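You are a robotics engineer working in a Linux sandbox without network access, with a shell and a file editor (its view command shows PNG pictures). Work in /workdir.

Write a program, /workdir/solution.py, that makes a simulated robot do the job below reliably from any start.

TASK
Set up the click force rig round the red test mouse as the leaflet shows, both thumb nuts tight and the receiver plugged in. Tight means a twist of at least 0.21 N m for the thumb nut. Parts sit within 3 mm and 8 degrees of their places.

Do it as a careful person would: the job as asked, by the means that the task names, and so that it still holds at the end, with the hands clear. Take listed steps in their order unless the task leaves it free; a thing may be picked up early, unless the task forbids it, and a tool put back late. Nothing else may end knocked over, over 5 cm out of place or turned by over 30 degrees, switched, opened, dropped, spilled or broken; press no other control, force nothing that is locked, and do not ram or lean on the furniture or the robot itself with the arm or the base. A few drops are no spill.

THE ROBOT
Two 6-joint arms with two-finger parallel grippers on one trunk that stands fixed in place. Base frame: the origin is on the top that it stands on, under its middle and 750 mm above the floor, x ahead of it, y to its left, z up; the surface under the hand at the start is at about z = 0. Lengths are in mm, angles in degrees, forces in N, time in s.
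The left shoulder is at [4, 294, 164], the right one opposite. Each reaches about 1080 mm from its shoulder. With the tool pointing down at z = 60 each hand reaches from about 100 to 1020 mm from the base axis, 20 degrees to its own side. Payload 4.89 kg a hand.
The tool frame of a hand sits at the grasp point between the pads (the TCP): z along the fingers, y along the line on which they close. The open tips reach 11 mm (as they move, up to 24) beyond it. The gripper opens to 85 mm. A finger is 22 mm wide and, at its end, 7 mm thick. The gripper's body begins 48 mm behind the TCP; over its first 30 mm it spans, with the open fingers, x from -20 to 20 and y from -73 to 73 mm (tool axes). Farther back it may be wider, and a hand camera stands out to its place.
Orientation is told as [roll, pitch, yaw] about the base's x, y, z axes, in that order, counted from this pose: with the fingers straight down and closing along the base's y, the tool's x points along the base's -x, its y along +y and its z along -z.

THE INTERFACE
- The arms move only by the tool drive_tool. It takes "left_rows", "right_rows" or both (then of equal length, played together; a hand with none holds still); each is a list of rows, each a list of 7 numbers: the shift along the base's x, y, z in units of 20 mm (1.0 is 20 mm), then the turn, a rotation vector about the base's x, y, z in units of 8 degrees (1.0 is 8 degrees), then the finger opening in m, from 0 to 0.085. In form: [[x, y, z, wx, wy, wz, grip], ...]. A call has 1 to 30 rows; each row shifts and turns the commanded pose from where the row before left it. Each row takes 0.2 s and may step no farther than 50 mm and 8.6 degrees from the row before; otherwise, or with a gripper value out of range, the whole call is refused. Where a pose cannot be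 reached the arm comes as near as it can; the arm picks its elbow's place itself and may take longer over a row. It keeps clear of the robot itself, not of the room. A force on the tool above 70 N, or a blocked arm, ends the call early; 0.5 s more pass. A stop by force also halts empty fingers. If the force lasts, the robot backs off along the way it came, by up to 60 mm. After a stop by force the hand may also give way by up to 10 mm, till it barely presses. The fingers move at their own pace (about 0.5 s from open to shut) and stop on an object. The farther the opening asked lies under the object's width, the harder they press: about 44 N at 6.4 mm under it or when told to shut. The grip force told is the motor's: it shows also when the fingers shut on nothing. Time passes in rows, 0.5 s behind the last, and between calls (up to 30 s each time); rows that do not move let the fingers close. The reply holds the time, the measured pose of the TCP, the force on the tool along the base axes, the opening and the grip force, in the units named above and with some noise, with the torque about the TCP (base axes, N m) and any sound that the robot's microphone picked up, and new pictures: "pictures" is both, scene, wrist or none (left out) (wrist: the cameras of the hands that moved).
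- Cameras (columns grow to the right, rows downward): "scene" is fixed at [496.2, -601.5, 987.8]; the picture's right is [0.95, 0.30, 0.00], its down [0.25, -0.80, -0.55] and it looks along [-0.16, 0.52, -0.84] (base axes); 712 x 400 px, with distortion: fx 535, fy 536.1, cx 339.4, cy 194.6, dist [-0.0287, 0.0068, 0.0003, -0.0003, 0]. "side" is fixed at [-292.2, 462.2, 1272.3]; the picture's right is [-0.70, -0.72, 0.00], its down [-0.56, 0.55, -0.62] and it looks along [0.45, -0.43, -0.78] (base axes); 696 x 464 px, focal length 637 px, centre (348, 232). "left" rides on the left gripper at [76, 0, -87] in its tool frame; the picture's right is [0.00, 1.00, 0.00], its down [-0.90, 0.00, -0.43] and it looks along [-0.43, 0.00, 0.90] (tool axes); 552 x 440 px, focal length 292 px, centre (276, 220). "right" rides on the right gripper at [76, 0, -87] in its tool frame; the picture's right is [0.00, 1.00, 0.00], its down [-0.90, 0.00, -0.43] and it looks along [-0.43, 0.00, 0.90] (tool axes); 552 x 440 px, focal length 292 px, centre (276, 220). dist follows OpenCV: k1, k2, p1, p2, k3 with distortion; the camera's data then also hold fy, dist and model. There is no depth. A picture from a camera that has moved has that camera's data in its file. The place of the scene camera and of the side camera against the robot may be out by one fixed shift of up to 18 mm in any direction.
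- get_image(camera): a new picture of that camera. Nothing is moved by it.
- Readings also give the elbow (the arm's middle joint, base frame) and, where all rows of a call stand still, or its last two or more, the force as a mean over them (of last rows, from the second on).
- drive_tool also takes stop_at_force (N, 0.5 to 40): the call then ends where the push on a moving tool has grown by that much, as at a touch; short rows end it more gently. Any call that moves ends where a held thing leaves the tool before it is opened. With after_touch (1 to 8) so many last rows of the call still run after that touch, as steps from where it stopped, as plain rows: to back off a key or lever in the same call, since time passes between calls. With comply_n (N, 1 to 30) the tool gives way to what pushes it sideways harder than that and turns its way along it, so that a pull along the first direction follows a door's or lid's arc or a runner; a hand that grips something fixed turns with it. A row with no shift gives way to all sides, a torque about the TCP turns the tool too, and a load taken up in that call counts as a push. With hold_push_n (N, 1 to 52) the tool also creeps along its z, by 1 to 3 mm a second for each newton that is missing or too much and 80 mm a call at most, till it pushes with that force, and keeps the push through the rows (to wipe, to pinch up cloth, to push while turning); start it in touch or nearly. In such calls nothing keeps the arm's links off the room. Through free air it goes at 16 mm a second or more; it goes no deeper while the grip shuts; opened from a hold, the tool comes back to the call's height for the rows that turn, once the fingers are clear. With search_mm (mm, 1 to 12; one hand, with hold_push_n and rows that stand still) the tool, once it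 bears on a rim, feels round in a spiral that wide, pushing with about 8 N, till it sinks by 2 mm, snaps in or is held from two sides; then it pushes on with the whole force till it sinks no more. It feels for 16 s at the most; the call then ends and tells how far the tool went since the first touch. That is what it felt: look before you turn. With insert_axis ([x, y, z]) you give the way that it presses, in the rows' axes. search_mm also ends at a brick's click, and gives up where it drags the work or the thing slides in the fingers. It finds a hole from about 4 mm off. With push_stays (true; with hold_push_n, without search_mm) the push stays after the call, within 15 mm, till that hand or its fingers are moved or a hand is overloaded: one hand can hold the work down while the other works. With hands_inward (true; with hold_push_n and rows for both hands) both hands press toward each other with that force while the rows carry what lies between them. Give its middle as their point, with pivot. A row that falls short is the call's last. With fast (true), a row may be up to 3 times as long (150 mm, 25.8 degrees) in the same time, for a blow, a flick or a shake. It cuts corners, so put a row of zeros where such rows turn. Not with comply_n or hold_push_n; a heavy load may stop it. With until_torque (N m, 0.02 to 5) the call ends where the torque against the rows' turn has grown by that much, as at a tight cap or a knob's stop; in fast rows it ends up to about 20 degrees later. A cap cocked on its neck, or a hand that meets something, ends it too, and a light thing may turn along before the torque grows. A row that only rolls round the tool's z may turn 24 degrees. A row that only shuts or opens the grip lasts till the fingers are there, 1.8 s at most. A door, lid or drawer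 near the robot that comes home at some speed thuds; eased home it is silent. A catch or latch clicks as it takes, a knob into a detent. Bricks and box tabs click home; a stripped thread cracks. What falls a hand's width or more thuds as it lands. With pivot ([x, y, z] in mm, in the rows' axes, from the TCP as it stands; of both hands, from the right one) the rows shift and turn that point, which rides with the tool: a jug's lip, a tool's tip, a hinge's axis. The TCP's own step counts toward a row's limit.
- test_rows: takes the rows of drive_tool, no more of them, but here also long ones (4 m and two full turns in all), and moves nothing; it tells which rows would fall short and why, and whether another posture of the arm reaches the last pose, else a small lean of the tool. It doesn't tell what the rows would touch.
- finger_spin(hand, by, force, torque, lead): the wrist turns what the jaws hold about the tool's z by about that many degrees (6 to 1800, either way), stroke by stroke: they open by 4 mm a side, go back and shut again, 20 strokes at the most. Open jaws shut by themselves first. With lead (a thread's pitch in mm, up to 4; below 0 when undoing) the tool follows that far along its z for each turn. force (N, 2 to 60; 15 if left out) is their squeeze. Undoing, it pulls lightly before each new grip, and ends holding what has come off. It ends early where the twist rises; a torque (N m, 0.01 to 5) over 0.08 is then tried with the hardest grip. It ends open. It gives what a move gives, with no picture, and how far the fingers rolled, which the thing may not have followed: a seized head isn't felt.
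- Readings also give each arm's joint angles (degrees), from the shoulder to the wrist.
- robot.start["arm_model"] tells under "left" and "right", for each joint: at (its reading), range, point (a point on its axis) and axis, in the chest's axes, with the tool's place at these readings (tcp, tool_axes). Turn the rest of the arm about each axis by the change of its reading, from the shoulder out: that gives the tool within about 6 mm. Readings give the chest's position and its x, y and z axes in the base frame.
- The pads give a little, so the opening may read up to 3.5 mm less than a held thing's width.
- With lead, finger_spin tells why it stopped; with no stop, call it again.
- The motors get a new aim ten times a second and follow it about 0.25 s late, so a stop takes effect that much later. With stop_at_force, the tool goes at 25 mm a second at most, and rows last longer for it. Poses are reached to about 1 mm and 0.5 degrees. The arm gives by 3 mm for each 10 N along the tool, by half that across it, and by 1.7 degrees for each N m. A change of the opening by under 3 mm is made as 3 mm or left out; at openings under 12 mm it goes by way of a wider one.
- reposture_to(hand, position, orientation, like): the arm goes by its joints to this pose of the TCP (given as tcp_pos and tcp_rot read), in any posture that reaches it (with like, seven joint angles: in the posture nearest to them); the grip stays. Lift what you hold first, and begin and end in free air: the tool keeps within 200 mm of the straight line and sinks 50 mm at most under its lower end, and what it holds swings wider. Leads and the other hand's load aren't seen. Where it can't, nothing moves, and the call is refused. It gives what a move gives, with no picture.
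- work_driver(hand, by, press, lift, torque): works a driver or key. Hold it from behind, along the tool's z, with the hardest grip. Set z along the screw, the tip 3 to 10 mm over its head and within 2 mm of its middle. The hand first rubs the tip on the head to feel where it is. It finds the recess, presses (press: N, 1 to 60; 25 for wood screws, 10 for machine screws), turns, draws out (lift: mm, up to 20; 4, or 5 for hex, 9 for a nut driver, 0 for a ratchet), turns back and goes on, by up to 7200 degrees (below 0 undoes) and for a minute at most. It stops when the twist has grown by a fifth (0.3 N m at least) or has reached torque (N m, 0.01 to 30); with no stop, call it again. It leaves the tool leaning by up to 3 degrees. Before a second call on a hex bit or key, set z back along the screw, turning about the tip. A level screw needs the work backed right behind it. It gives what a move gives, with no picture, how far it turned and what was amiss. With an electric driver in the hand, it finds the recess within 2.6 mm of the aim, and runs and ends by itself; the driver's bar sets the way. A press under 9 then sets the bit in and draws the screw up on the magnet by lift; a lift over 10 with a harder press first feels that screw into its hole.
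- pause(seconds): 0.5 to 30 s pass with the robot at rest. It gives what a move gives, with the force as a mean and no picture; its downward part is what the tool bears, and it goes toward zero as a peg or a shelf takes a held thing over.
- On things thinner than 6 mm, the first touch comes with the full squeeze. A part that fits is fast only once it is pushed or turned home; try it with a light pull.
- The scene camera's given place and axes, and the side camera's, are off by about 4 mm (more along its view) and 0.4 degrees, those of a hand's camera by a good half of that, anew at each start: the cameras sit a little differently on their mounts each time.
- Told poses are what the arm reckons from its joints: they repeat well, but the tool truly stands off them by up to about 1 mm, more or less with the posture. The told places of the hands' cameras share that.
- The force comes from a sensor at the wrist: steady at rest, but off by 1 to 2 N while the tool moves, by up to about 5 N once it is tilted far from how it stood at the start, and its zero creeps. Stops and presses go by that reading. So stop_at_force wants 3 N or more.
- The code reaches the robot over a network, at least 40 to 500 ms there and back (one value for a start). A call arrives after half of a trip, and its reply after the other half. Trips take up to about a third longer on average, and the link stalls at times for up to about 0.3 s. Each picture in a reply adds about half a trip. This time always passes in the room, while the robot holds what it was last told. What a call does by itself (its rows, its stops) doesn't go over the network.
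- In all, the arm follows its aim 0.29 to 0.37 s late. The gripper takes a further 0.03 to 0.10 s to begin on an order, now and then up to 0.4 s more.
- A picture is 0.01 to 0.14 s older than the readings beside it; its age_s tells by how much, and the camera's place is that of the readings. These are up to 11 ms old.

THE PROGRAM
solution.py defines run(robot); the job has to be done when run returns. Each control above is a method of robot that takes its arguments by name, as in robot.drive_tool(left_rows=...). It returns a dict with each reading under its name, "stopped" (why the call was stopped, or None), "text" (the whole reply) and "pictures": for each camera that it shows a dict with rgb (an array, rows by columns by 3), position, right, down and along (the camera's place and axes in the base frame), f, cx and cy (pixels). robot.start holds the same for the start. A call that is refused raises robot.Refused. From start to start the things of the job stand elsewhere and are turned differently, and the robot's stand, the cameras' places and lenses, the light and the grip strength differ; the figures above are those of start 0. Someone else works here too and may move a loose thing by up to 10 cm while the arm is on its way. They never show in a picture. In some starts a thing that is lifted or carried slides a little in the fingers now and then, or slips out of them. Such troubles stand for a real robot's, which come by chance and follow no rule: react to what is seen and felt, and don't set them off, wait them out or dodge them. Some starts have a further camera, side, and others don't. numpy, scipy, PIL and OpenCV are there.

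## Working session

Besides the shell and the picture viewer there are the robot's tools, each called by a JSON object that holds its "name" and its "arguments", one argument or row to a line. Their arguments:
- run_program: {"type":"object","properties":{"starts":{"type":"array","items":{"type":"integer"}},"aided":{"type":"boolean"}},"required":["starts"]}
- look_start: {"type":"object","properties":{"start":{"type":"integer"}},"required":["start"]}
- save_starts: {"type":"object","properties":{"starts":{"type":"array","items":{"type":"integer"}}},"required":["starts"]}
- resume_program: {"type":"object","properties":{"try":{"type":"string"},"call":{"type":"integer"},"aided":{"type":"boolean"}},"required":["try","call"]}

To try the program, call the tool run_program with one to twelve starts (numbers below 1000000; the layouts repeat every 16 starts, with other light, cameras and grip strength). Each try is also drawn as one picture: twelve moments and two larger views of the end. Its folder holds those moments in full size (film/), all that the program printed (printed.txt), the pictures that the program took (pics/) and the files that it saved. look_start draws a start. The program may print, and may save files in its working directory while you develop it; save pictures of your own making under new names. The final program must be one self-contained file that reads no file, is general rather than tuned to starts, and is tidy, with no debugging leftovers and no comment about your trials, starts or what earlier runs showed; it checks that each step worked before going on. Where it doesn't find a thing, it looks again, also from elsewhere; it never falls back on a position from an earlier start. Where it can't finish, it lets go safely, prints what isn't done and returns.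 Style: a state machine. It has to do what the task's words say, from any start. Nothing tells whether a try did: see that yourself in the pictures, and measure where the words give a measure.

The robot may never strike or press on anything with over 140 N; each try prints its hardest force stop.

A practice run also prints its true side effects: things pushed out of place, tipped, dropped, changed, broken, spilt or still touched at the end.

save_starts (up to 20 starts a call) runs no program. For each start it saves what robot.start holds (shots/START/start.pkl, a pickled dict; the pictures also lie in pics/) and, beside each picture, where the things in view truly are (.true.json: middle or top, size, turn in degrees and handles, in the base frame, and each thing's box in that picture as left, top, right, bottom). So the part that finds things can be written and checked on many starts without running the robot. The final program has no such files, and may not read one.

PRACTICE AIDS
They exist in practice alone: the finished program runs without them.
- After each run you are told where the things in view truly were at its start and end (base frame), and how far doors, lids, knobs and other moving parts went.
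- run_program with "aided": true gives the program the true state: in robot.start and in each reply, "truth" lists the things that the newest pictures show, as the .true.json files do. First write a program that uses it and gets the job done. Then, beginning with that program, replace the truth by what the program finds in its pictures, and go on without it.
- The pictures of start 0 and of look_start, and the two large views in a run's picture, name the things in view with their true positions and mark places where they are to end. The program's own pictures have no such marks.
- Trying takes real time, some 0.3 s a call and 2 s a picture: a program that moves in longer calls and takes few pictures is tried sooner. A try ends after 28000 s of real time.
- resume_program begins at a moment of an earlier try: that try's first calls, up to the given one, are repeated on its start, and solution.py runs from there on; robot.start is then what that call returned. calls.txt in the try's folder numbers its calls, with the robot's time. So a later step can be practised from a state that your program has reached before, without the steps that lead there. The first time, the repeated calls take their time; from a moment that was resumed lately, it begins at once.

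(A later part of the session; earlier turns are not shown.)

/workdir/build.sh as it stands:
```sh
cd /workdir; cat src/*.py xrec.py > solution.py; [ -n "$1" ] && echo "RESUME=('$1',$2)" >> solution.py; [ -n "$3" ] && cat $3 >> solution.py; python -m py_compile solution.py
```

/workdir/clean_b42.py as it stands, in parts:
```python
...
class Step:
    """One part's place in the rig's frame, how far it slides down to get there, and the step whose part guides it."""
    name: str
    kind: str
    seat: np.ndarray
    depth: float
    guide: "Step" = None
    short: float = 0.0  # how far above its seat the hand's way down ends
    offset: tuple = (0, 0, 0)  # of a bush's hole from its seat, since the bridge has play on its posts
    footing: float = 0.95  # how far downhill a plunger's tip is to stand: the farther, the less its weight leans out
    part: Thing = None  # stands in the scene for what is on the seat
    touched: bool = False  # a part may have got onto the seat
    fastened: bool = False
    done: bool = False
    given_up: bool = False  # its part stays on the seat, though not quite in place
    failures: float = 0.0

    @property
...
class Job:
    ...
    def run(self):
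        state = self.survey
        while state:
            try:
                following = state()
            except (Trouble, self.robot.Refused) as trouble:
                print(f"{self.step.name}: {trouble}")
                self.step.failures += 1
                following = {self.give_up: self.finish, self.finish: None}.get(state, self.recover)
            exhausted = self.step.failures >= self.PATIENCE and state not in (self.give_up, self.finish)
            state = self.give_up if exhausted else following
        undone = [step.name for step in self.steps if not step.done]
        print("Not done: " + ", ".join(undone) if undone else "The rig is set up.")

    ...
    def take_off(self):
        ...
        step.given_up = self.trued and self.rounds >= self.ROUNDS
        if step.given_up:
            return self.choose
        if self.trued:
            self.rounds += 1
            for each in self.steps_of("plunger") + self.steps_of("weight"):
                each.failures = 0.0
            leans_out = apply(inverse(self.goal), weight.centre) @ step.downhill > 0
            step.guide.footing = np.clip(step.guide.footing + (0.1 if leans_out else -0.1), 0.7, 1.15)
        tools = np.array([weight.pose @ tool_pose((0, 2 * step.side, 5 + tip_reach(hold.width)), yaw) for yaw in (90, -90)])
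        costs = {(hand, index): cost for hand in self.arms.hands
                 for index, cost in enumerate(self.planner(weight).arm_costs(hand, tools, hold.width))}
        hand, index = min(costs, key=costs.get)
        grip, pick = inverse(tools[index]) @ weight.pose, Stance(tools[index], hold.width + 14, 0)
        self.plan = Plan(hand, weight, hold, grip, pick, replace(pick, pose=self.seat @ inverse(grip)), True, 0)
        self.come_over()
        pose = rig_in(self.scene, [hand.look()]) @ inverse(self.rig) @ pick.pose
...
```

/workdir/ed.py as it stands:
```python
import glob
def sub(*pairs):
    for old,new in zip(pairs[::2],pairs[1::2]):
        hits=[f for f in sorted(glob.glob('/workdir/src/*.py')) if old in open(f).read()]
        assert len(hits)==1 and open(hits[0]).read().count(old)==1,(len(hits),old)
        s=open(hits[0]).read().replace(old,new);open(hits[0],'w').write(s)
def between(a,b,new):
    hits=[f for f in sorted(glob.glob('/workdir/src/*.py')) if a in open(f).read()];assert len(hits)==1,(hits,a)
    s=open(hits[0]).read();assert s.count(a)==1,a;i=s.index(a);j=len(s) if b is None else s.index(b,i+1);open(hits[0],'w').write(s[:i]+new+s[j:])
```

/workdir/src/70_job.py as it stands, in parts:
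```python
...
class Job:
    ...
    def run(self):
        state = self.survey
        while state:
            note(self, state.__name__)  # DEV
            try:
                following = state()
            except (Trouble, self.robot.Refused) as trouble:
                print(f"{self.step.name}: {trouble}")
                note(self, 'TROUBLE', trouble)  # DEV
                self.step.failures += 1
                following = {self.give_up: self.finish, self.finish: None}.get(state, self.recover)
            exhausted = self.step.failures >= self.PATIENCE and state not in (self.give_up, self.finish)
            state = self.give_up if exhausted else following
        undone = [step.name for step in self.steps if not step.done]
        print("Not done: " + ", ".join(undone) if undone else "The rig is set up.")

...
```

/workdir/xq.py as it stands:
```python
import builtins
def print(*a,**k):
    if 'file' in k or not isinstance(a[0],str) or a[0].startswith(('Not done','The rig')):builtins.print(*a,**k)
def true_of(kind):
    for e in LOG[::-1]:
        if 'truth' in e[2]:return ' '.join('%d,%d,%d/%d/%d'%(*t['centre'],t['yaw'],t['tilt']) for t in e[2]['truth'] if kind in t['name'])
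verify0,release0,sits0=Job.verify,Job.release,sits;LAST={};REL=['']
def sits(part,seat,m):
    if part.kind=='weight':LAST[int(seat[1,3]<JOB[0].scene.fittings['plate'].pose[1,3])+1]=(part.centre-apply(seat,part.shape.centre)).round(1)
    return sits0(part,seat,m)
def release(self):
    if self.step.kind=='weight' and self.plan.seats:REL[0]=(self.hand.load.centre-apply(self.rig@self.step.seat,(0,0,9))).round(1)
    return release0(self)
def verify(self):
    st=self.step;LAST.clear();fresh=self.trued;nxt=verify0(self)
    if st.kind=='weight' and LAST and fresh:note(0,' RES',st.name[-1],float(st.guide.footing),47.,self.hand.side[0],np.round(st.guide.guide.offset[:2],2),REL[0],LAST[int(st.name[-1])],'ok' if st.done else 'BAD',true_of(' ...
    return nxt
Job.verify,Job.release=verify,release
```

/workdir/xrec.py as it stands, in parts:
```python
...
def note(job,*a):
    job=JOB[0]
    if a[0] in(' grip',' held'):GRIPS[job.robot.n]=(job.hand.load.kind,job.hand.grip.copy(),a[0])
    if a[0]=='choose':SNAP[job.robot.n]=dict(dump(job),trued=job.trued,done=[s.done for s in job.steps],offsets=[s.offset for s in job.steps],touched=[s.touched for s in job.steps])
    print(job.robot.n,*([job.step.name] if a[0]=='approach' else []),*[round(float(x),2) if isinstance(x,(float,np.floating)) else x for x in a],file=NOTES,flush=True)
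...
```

```bash
cd /workdir && cat src/10_geometry.py | head -40; cat src/45_finding.py src/47_scene.py
```

```text
"""Sets up the click force rig round the red test mouse, in the order of its leaflet.

Lengths are in mm, angles in degrees, forces in N. A pose is a 4 x 4 matrix in the base frame.
"""
import copy
import functools
import itertools
from dataclasses import dataclass, field, replace

import cv2
import numpy as np
from scipy.ndimage import value_indices
from scipy.optimize import least_squares
from scipy.sparse.csgraph import dijkstra
from scipy.spatial import ConvexHull, cKDTree
from scipy.spatial.transform import Rotation

# ---------------------------------------------------------------------------- geometry

X, Y, Z = np.eye(3)


class Trouble(Exception):
    """A step did not work out as planned."""


def shift(*vector):
    pose = np.eye(4)
    pose[:3, 3] = np.ravel(vector)
    return pose


def turn(axis, degrees=1.0):
    """The rotation about the axis by its length times the degrees."""
    pose = np.eye(4)
    pose[:3, :3] = cv2.Rodrigues(np.radians(degrees) * np.asarray(axis, float))[0]
    return pose


def apply(pose, points):
def calibrated_mount(plate, views):
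    """How a hand's camera sits off its told place, from views of the plate at several rolls of the wrist."""
    found = []
    for view in views:
        pose = fit(plate, [view], sliding(X, Y, Z), 8).pose
        pose = fit(Thing("plate", pose), [view], sliding(X, Y, Z) + turning(plate, X, Y, Z), 0).pose
        outline = Outline(Thing("plate", pose), view)
        offsets, strengths = outline.scan(2)
        pull = strengths * np.exp(-offsets ** 2)
        edge = outline.pixels + outline.normals * offsets[np.arange(len(pull)), pull.argmax(axis=1), None]
        weights = pull.max(axis=1) * np.where(outline.paints == "hole", 1.0, 0.3)
        found.append((view, apply(inverse(pose), outline.points), edge, outline.normals * weights[:, None]))

    def plate_pose(values):
        return shift(values[6], values[7], 0) @ plate.pose @ turn(values[8:11])

    def misfit(values):
        rows = [values[:3] / 20, values[3:6] / 0.8, values[8:10] / 0.3]
        for view, points, edge, normals in found:
            view.place(values[:6])
            rows.append(((view.project(apply(plate_pose(values), points)) - edge) * normals).sum(axis=1))
        return np.concatenate(rows)

    values = least_squares(misfit, np.zeros(11), loss="soft_l1", f_scale=0.3).x
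    return values[:6], plate_pose(values), float(np.std(misfit(values)))


# ---------------------------------------------------------------------------- finding things

def dark_spots(view, z):
    """Where small dark spots would lie if they were holes at this level."""
    light = np.log(view.image.mean(axis=2))
    depth = cv2.morphologyEx(light, cv2.MORPH_BLACKHAT, np.ones((15, 15), np.uint8))
    _, _, stats, centres = cv2.connectedComponentsWithStats(((depth > 0.55) & (view.clear > 0)).astype(np.uint8))
    spots = view.on_level(centres[1:], z)
    sizes = stats[1:, 2:4].max(axis=1) / np.array([view.scale(spot) for spot in spots])
    return spots[(sizes > 4) & (sizes < 18)]


def find_by_holes(kind, holes, level, views):
    """The thing whose pattern of holes shows best in the views, or None."""
    holes, best = np.c_[holes, np.full(len(holes), level)], None
    for view in views:
        spots, guesses = dark_spots(view, level), []
        for first, second in itertools.permutations(spots, 2):
            for a, b in itertools.combinations(holes, 2):
                if abs(np.linalg.norm(second - first) - np.linalg.norm(b - a)) < 2.5:
                    pose = upright(first, heading(second - first) - heading(b - a)) @ shift(-a)
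                    matches = (np.linalg.norm(apply(pose, holes)[:, None] - spots, axis=2).min(axis=1) < 3.5).sum()
                    if matches >= max(3, len(holes) - 2) and all(np.abs(pose - other).max() > 1.5 for other in guesses):
                        guesses.append(pose)
        for pose in guesses:
            thing = Thing(kind, pose)
            found = fit(thing, [view], sliding(X, Y, Z) + turning(thing, Z), 2)
            score = found.score * min(1.0, found.share / 0.8)
            if best is None or score > best.score:
                best = Thing(kind, upright(found.pose[:3, 3] * (1, 1, 0), heading(found.pose[:3, 0])), score)
    return best if best and best.score > 0.35 else None


def find_leaflet(views):
    """The leaflet, from a bright corner whose long side is its lower edge, or None."""
    guesses = []
    for view in views:
        light = view.image.min(axis=2)
        bright = ((light > 1.25 * np.median(light[view.clear > 0])) & (view.clear > 0)).astype(np.uint8)
        bright = cv2.morphologyEx(bright, cv2.MORPH_CLOSE, np.ones((7, 7), np.uint8))
        for contour in cv2.findContours(bright, cv2.RETR_EXTERNAL, cv2.CHAIN_APPROX_SIMPLE)[0]:
            corners = view.on_level(cv2.approxPolyDP(contour, 2.5, True)[:, 0], 3.0)
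            for start, end in zip(corners, np.roll(corners, -1, axis=0)):
                yaw = wrapped(heading(end - start) + 90)
                if 60 < np.linalg.norm(end - start) < 440 and abs(yaw) < 45:
                    for pose in (upright(start * (1, 1, 0), yaw) @ shift(0, -210, 0),
                                 upright(end * (1, 1, 0), yaw) @ shift(0, 210, 0)):
                        thing = Thing("leaflet", pose)
                        face = view.silhouette([thing]) & (view.clear > 0)
                        inks = sum(view.paints[paint][face].sum() for paint in ("red", "orange", "brass", "blue"))
                        if inks > 60 and bright[face].mean() > 0.4:
                            guesses.append(thing)
    fits = [fit(thing, views, sliding(X, Y) + turning(thing, Z), 6) for thing in guesses]
    best = max(fits, key=lambda found: found.score ** 2 * found.edges, default=None)
    return Thing("leaflet", best.pose, best.score) if best and best.score > 0.25 else None


class Patch:
    """A patch of one paint in a view: its outline, and its middle, length and heading on the table."""

    def __init__(self, view, pixels):
        self.view, self.hull = view, cv2.convexHull(pixels).astype(np.float32)
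        (x, y), sides, yaw = cv2.minAreaRect(view.on_level(self.hull[:, 0], 12.0)[:, :2].astype(np.float32))
        self.spot, self.width, self.length = np.array([x, y, 12.0]), min(sides), max(sides)
        self.middle, self.yaw = view.project(self.spot), yaw + 90 * (sides[1] > sides[0])

    def likeness(self, hull):
        """How well it matches another convex outline: their common area over their joint area."""
        common = cv2.intersectConvexConvex(self.hull, hull)[0]
        return common / (cv2.contourArea(self.hull) + cv2.contourArea(hull) - common + 1e-6)

    def likeness_to(self, points):
        return self.likeness(cv2.convexHull(self.view.project(points).astype(np.float32)))


def crossing(first, second):
    """Where the lines of sight to two patches come nearest to each other, and by how much they miss there."""
    rays = [unit(patch.spot - patch.view.eye) for patch in (first, second)]
    reaches = np.linalg.lstsq(np.c_[rays[0], -rays[1]], second.view.eye - first.view.eye, rcond=None)[0]
    ends = [patch.view.eye + reach * ray for patch, reach, ray in zip((first, second), reaches, rays)]
    return np.mean(ends, axis=0), np.linalg.norm(ends[0] - ends[1]) if rays[0] @ rays[1] < 0.98 else np.inf


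def poses_like(kind, patches, centre):
    """A few poses near the centre, at any attitude, in which a part would look like the patches."""
    shape, random = SHAPES[kind], np.random.default_rng(0)

    def likeness(pose):
        return np.mean([patch.likeness_to(apply(pose, shape.points - shape.centre)) for patch in patches])

    starts = [shift(centre) @ turn(vector) for vector in Rotation.random(300, random_state=0).as_rotvec(degrees=True)]
    for pose in sorted(starts, key=likeness, reverse=True)[:14 if PARTS[kind].symmetry else 6]:
        best = likeness(pose)
        if best > 0.35:
            for spread in np.geomspace(12, 2, 120):
                trial = pose @ shift(random.normal(0, shape.radius * spread / 200, 3)) @ turn(random.normal(0, spread, 3))
                best, pose = max((best, pose), (likeness(trial), trial), key=lambda option: option[0])
            yield pose @ shift(-shape.centre)


def level_freedoms(thing):
    """The ways in which a thing at rest on a level surface can be out of place."""
    is_round = thing.kind in PARTS and not PARTS[thing.kind].symmetry and abs(thing.pose[2, 2]) > 0.999
    return sliding(X, Y) + ([] if is_round else turning(thing, Z))


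def overlap(first, second):
    """How deep two things would lie in each other."""
    if np.linalg.norm(first.centre - second.centre) > first.shape.radius + second.shape.radius:
        return 0.0
    small, large = sorted((first, second), key=lambda thing: thing.shape.radius)
    points = apply(inverse(large.pose) @ small.pose, np.vstack([small.shape.skin] + [piece.centre for piece in small.shape.pieces]))
    return max(-(points @ piece.planes[:, :3].T + piece.planes[:, 3]).max(axis=1).min() for piece in large.shape.pieces)


def holder_under(thing):
    """The holder, in a list, where the thing is the receiver standing in it."""
    stands = thing.kind == "receiver" and thing.tilt < 1 and abs(thing.pose[2, 3] - HOLDER_FLOOR) < 1
    return [Thing("holder", raised(thing.pose, -HOLDER_FLOOR))] if stands else []


class Scene:
    """Where everything is: the fittings of the workplace, the loose parts and the parts built into the rig."""
    CREDIBLE, LIKELY, CERTAIN, EXACT = 0.4, 0.5, 0.64, 0.7  # scores of a fit
    WORK_RADIUS = 540.0

    def __init__(self):
        self.fittings = {"mast": Thing("mast", np.eye(4))}
        self.loose, self.built = [], []
        self.holder_emptied = False

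    @property
    def things(self):
        return [*self.fittings.values(), *self.built, *self.loose]

    def ground(self, point):
        """The height of the level surface under the point."""
        for kind in ("plate", "rack", "holder"):
            if kind in self.fittings:
                low, high = SHAPES[kind].boxes[0]
                local = apply(inverse(self.fittings[kind].pose), point)
                if (low < local)[:2].all() and (local < high)[:2].all():
                    return float(high[2])
        return 0.0

    def is_possible(self, thing):
        """Whether a part can rest like this: not on a brink, and not inside something else."""
        if holder_under(thing):
            return not self.holder_emptied or distance(thing.pose, self.fittings["holder"].pose) < HOLDER_FLOOR + 2
        return (len({self.ground(spot) for spot in thing.centre + circle(4, count=4)}) == 1
                and all(overlap(thing, other) < 2 for other in [*self.fittings.values(), *self.built]))

    def guesses(self, paint, patch):
        """The parts, in every way that they can rest, that a patch of paint might be, and how like it they look."""
        if paint == "white":  # of a standing pin, often only the top is lit
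            pose = raised(shift(patch.view.on_level(patch.middle, 26.0)), -26.0)
            yield Thing("pin", pose), 0.2 + patch.likeness_to(apply(pose, circle(5, 26.0)))
        for kind, part in PARTS.items():
            if part.paint != paint or not 0.2 < patch.length / (2 * SHAPES[kind].radius) < 1.5:
                continue
            rests = [(tilt, spin) for tilt in part.tilts for spin in ((0, 90) if tilt and part.symmetry else (0,))]
            for (tilt, spin), level in itertools.product(rests, (0.0, PLATE_TOP, RACK_TOP)):
                in_holder = kind == "receiver" and tilt == 0
                attitude, floor = turn(Y, tilt) @ turn(Z, spin), level + HOLDER_FLOOR * in_holder
                height = Thing(kind, resting_pose(kind, attitude, 0, (0, 0, floor))).centre[2]
                x, y, _ = patch.view.on_level(patch.middle, height)
                if level != (0.0 if in_holder else self.ground((x, y, 0))):
                    continue
                if in_holder:
                    yaws = range(-75, 90, 30)
                elif not part.symmetry and tilt % 180 == 0:
                    yaws = [0]
                else:
                    halved = part.reversible or (part.symmetry == 180 and tilt == 0)
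                    turns = np.arange(0, 180 if halved else 360, 180 if SHAPES[kind].radius > 30 else 45)
                    yaws = patch.yaw + turns
                for angle in yaws:
                    pose = resting_pose(kind, attitude, angle, (x, y, floor))
                    yield Thing(kind, pose), 0.1 * (tilt % 180 == 0) + patch.likeness_to(apply(pose, SHAPES[kind].points))

    def weigh(self, thing, views, reach, others):
        """The thing fitted to its best views, scored by its edges and its paint; None where they show too little."""
        results = []
        for view in sorted(views, key=lambda view: np.linalg.norm(view.eye - thing.centre)):
            if len(results) < 3 and view.overlooks(thing.centre, thing.shape.radius):
                found = fit(thing, [view], level_freedoms(thing), reach, others + holder_under(thing))
                result = Thing(thing.kind, found.pose, found.score * min(1.0, 0.5 + found.share / 1.6),
                               found.share ** 2 * view.scale(thing.centre))
                if found.share > 0.4:
                    result.score *= view.painted_share(result) if thing.kind in PARTS else 1.0
                    results.append(result)
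        if not results:
            return None
        best = max(results, key=lambda result: result.sharpness * result.score)
        best.score = np.average([result.score for result in results], weights=[result.sharpness for result in results])
        return best

    def patches(self, view, paint):
        """The patches of a paint in the work area that are not on the rig's or the workplace's own surfaces."""
        plate = self.fittings["plate"]
        alike = ("leaflet", "mast") if paint == "black" else ("leaflet",)
        margin = int(1000 / view.eye[2])
        ignored = view.silhouette([thing for thing in self.fittings.values() if thing.kind in alike]
                                  + [thing for thing in self.built if PARTS[thing.kind].paint == paint], margin)
        if paint == "white":
            bright = [piece.points for piece in plate.shape.pieces[2:]] + LETTERING
            ignored |= view.cover([apply(plate.pose, points) for points in bright], margin)
        patches = []
        for strength, span in itertools.product(range(1, int(view.paints[paint].max()) + 1), (3, 11)):
            mask = ((view.paints[paint] >= strength) & ~ignored).astype(np.uint8)
            groups = cv2.connectedComponents(cv2.dilate(mask, np.ones((span, span), np.uint8)))[1] * mask
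            for rows, columns in value_indices(groups, ignore_value=0).values():
                if len(rows) > 14:
                    patch = Patch(view, np.c_[columns, rows].astype(np.int32))
                    if (view.overlooks(patch.spot) and np.linalg.norm(patch.spot - plate.centre) < self.WORK_RADIUS
                            and patch.width > 3 and all(patch.likeness(other.hull) < 0.7 for other in patches)):
                        patches.append(patch)
        return patches

    def discover(self, views, known):
        """Parts that account for the patches of paint that nothing known accounts for."""
        found, standing = [], [*self.fittings.values(), *self.built]
        for paint, view in itertools.product(dict.fromkeys(part.paint for part in PARTS.values()), views):
            for patch in self.patches(view, paint):
                sure = [thing for thing in known + found if thing.score > self.CERTAIN
                        and (PARTS[thing.kind].paint == paint or paint in ("white", "black"))]
                if view.covers(sure, patch.middle):
                    continue
                guesses = dict(self.guesses(paint, patch))
                options = []
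                for guess in sorted(guesses, key=guesses.get, reverse=True)[:14]:
                    if guesses[guess] < 0.33 or (options and options[-1].score > 0.85):
                        break
                    option = self.weigh(guess, [view], np.clip(guess.shape.radius / 5, 4, 12), standing)
                    if option and option.score > self.CREDIBLE:
                        options.append(option)
                for option in sorted(options, key=lambda thing: -thing.score)[:3]:
                    option = self.weigh(option, views, 3, standing + [thing for thing in sure if overlap(thing, option) < 2])
                    if option and self.is_possible(option):
                        found.append(option)
        return found

    def discover_propped(self, kind, new_views, old_views):
        """Adds a part of this kind that rests on or against other things, if a new view and some other show it."""
        shape, views, options = SHAPES[kind], new_views + old_views, []
        others = [thing for thing in self.things
                  if thing not in self.loose or thing.score > (self.EXACT if thing.kind == kind else self.CERTAIN)]
        odd = [patch for view in views for patch in self.patches(view, PARTS[kind].paint)
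               if not view.covers(set(others) & set(self.loose), patch.middle)]
        pairs = {}
        for pair in itertools.takewhile(lambda pair: pair[0].view in new_views, itertools.combinations(odd, 2)):
            centre, miss = crossing(*pair)
            sizes = [cv2.minEnclosingCircle(patch.hull)[1] / patch.view.scale(centre) / shape.radius for patch in pair]
            if miss < 2 + shape.radius / 4 and 0 < centre[2] < 110 and 0.5 < min(sizes) <= max(sizes) < 1.25:
                pairs[pair] = miss / shape.radius + np.abs(np.subtract(sizes, 0.95)).sum()
        tried = []
        for pair in sorted(pairs, key=pairs.get):
            centre, both = crossing(*pair)[0], [patch.view for patch in pair]
            if len(tried) < 5 and sum(np.linalg.norm(centre - other) < shape.radius for other in tried) < 2:
                tried.append(centre)
                options += [self.fit_freely(Thing(kind, pose), both, others) for pose in poses_like(kind, pair, centre)]
                if any(thing.score > self.EXACT for thing in options):
                    break
        options = [self.fit_freely(thing, [view for view in views if view.overlooks(thing.centre)], others)
                   for thing in sorted(options, key=lambda thing: -thing.score)[:3] if thing.score > self.CREDIBLE]
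        best = max(options, key=lambda thing: thing.score, default=None)
        note(None, ' propped', len(pairs), *([best.centre, best.tilt, best.score] if best else []))  # DEV
        if best and best.score > max([self.LIKELY] + [rival.score + 0.05 for rival in self.loose if overlap(best, rival) > 2]):
            yaw, spot = heading((best.pose @ best.at_rest.T)[:3, 0]), (*best.centre[:2], self.ground(best.centre))
            level = resting_pose(kind, best.at_rest, yaw, spot)
            if np.abs(apply(best.pose - level, shape.points)).max() < 2 + shape.radius / 20:
                best.pose = level
            self.forget_at(best)
            self.loose.append(best)

    @staticmethod
    def fit_freely(thing, views, others):
        """The thing fitted to the views in all six freedoms; it scores only if it then bears on something."""
        slides, turns = sliding(*thing.pose[:3, :3].T), turning(thing, X, Y, Z)
        for freedoms, reach in ((slides[2:], thing.shape.height / 8), (slides, 3), (turns, 4), (slides + turns, 0), (slides + turns, 0)):
            found = fit(thing, views, freedoms, reach, others)
            thing = Thing(thing.kind, found.pose, 0.0)
        skin = apply(thing.pose, thing.shape.skin)
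        near = cKDTree(np.vstack([apply(other.pose, other.shape.skin) for other in others])).query(skin, distance_upper_bound=6)[0]
        if skin[:, 2].min() > -3 and min(skin[:, 2].min(), near.min()) < 6:
            thing.score = found.score * min(1.0, found.edges / 60) * np.mean([view.painted_share(thing, others) for view in views])
        return thing

    def update(self, views):
        """Brings the loose things up to date with what the views show."""
        rack = self.fittings.get("rack")
        again = rack and self.weigh(rack, views, 4, self.things)
        if rack is None or (again and again.score < 0.3):
            rack = find_by_holes("rack", RACK_HOLES, RACK_TOP, views) or rack
        if rack:
            self.fittings["rack"] = rack

        unseen, seen = [], []
        for thing in self.loose:
            again = self.weigh(thing, views, 4, self.things)
            if again is None or (again.sharpness < 0.55 and again.score < thing.score):
                unseen.append(thing)
            else:
                seen.append(again)
        ranked = sorted(seen + unseen + self.discover(views, seen), key=lambda thing: -thing.score)
        self.loose, before = [], self.loose
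        for thing in ranked:
            thing.failures = max([0] + [old.failures for old in before if np.linalg.norm(old.centre - thing.centre) < 10])
            surplus = sum(other.kind == thing.kind for other in self.loose + self.built) >= PARTS[thing.kind].count
            if thing.score > (self.CERTAIN if surplus else self.CREDIBLE) \
                    and all(overlap(thing, other) < 2 for other in self.loose):
                self.loose.append(thing)
        for thing in reversed(self.loose):
            for holder in holder_under(thing):
                self.fittings["holder"] = self.weigh(holder, views, 6, [thing]) or holder

    def loose_of(self, kind):
        return [thing for thing in self.loose if thing.kind == kind]

    def take(self, thing):
        self.loose.remove(thing)
        self.holder_emptied |= bool(holder_under(thing))

    def forget_at(self, thing):
        self.loose = [other for other in self.loose if overlap(thing, other) < 2]

    def build(self, thing):
        self.forget_at(thing)
        self.built.append(thing)

    def nearest(self, thing, within):
        """The loose part of the same kind that is now about where the thing was, or None."""
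        apart = {other: np.linalg.norm(other.centre - thing.centre) for other in self.loose_of(thing.kind)}
        return min((other for other in apart if apart[other] < within), key=apart.get, default=None)
```

```bash
cd /workdir && python - <<'E'
from ed import *
sub('''            except (Trouble, self.robot.Refused) as trouble:
''','''            except (Trouble, self.robot.Refused, ValueError, cv2.error) as trouble:  # the last two: a picture that defies a fit
''',
"note(self, 'TROUBLE', trouble)  # DEV","note(self, 'TROUBLE', trouble, '' if isinstance(trouble, Trouble) else 'EXC ' + traceback.format_exc())  # DEV",
'footing: float = 0.95  #','footing: float = 0.9  #',
'(0.1 if leans_out else -0.1), 0.7, 1.15)','(0.1 if leans_out else -0.1), 0.6, 1.1)')
E
sh build.sh "" "" xq.py
```

```text
(no output)
```

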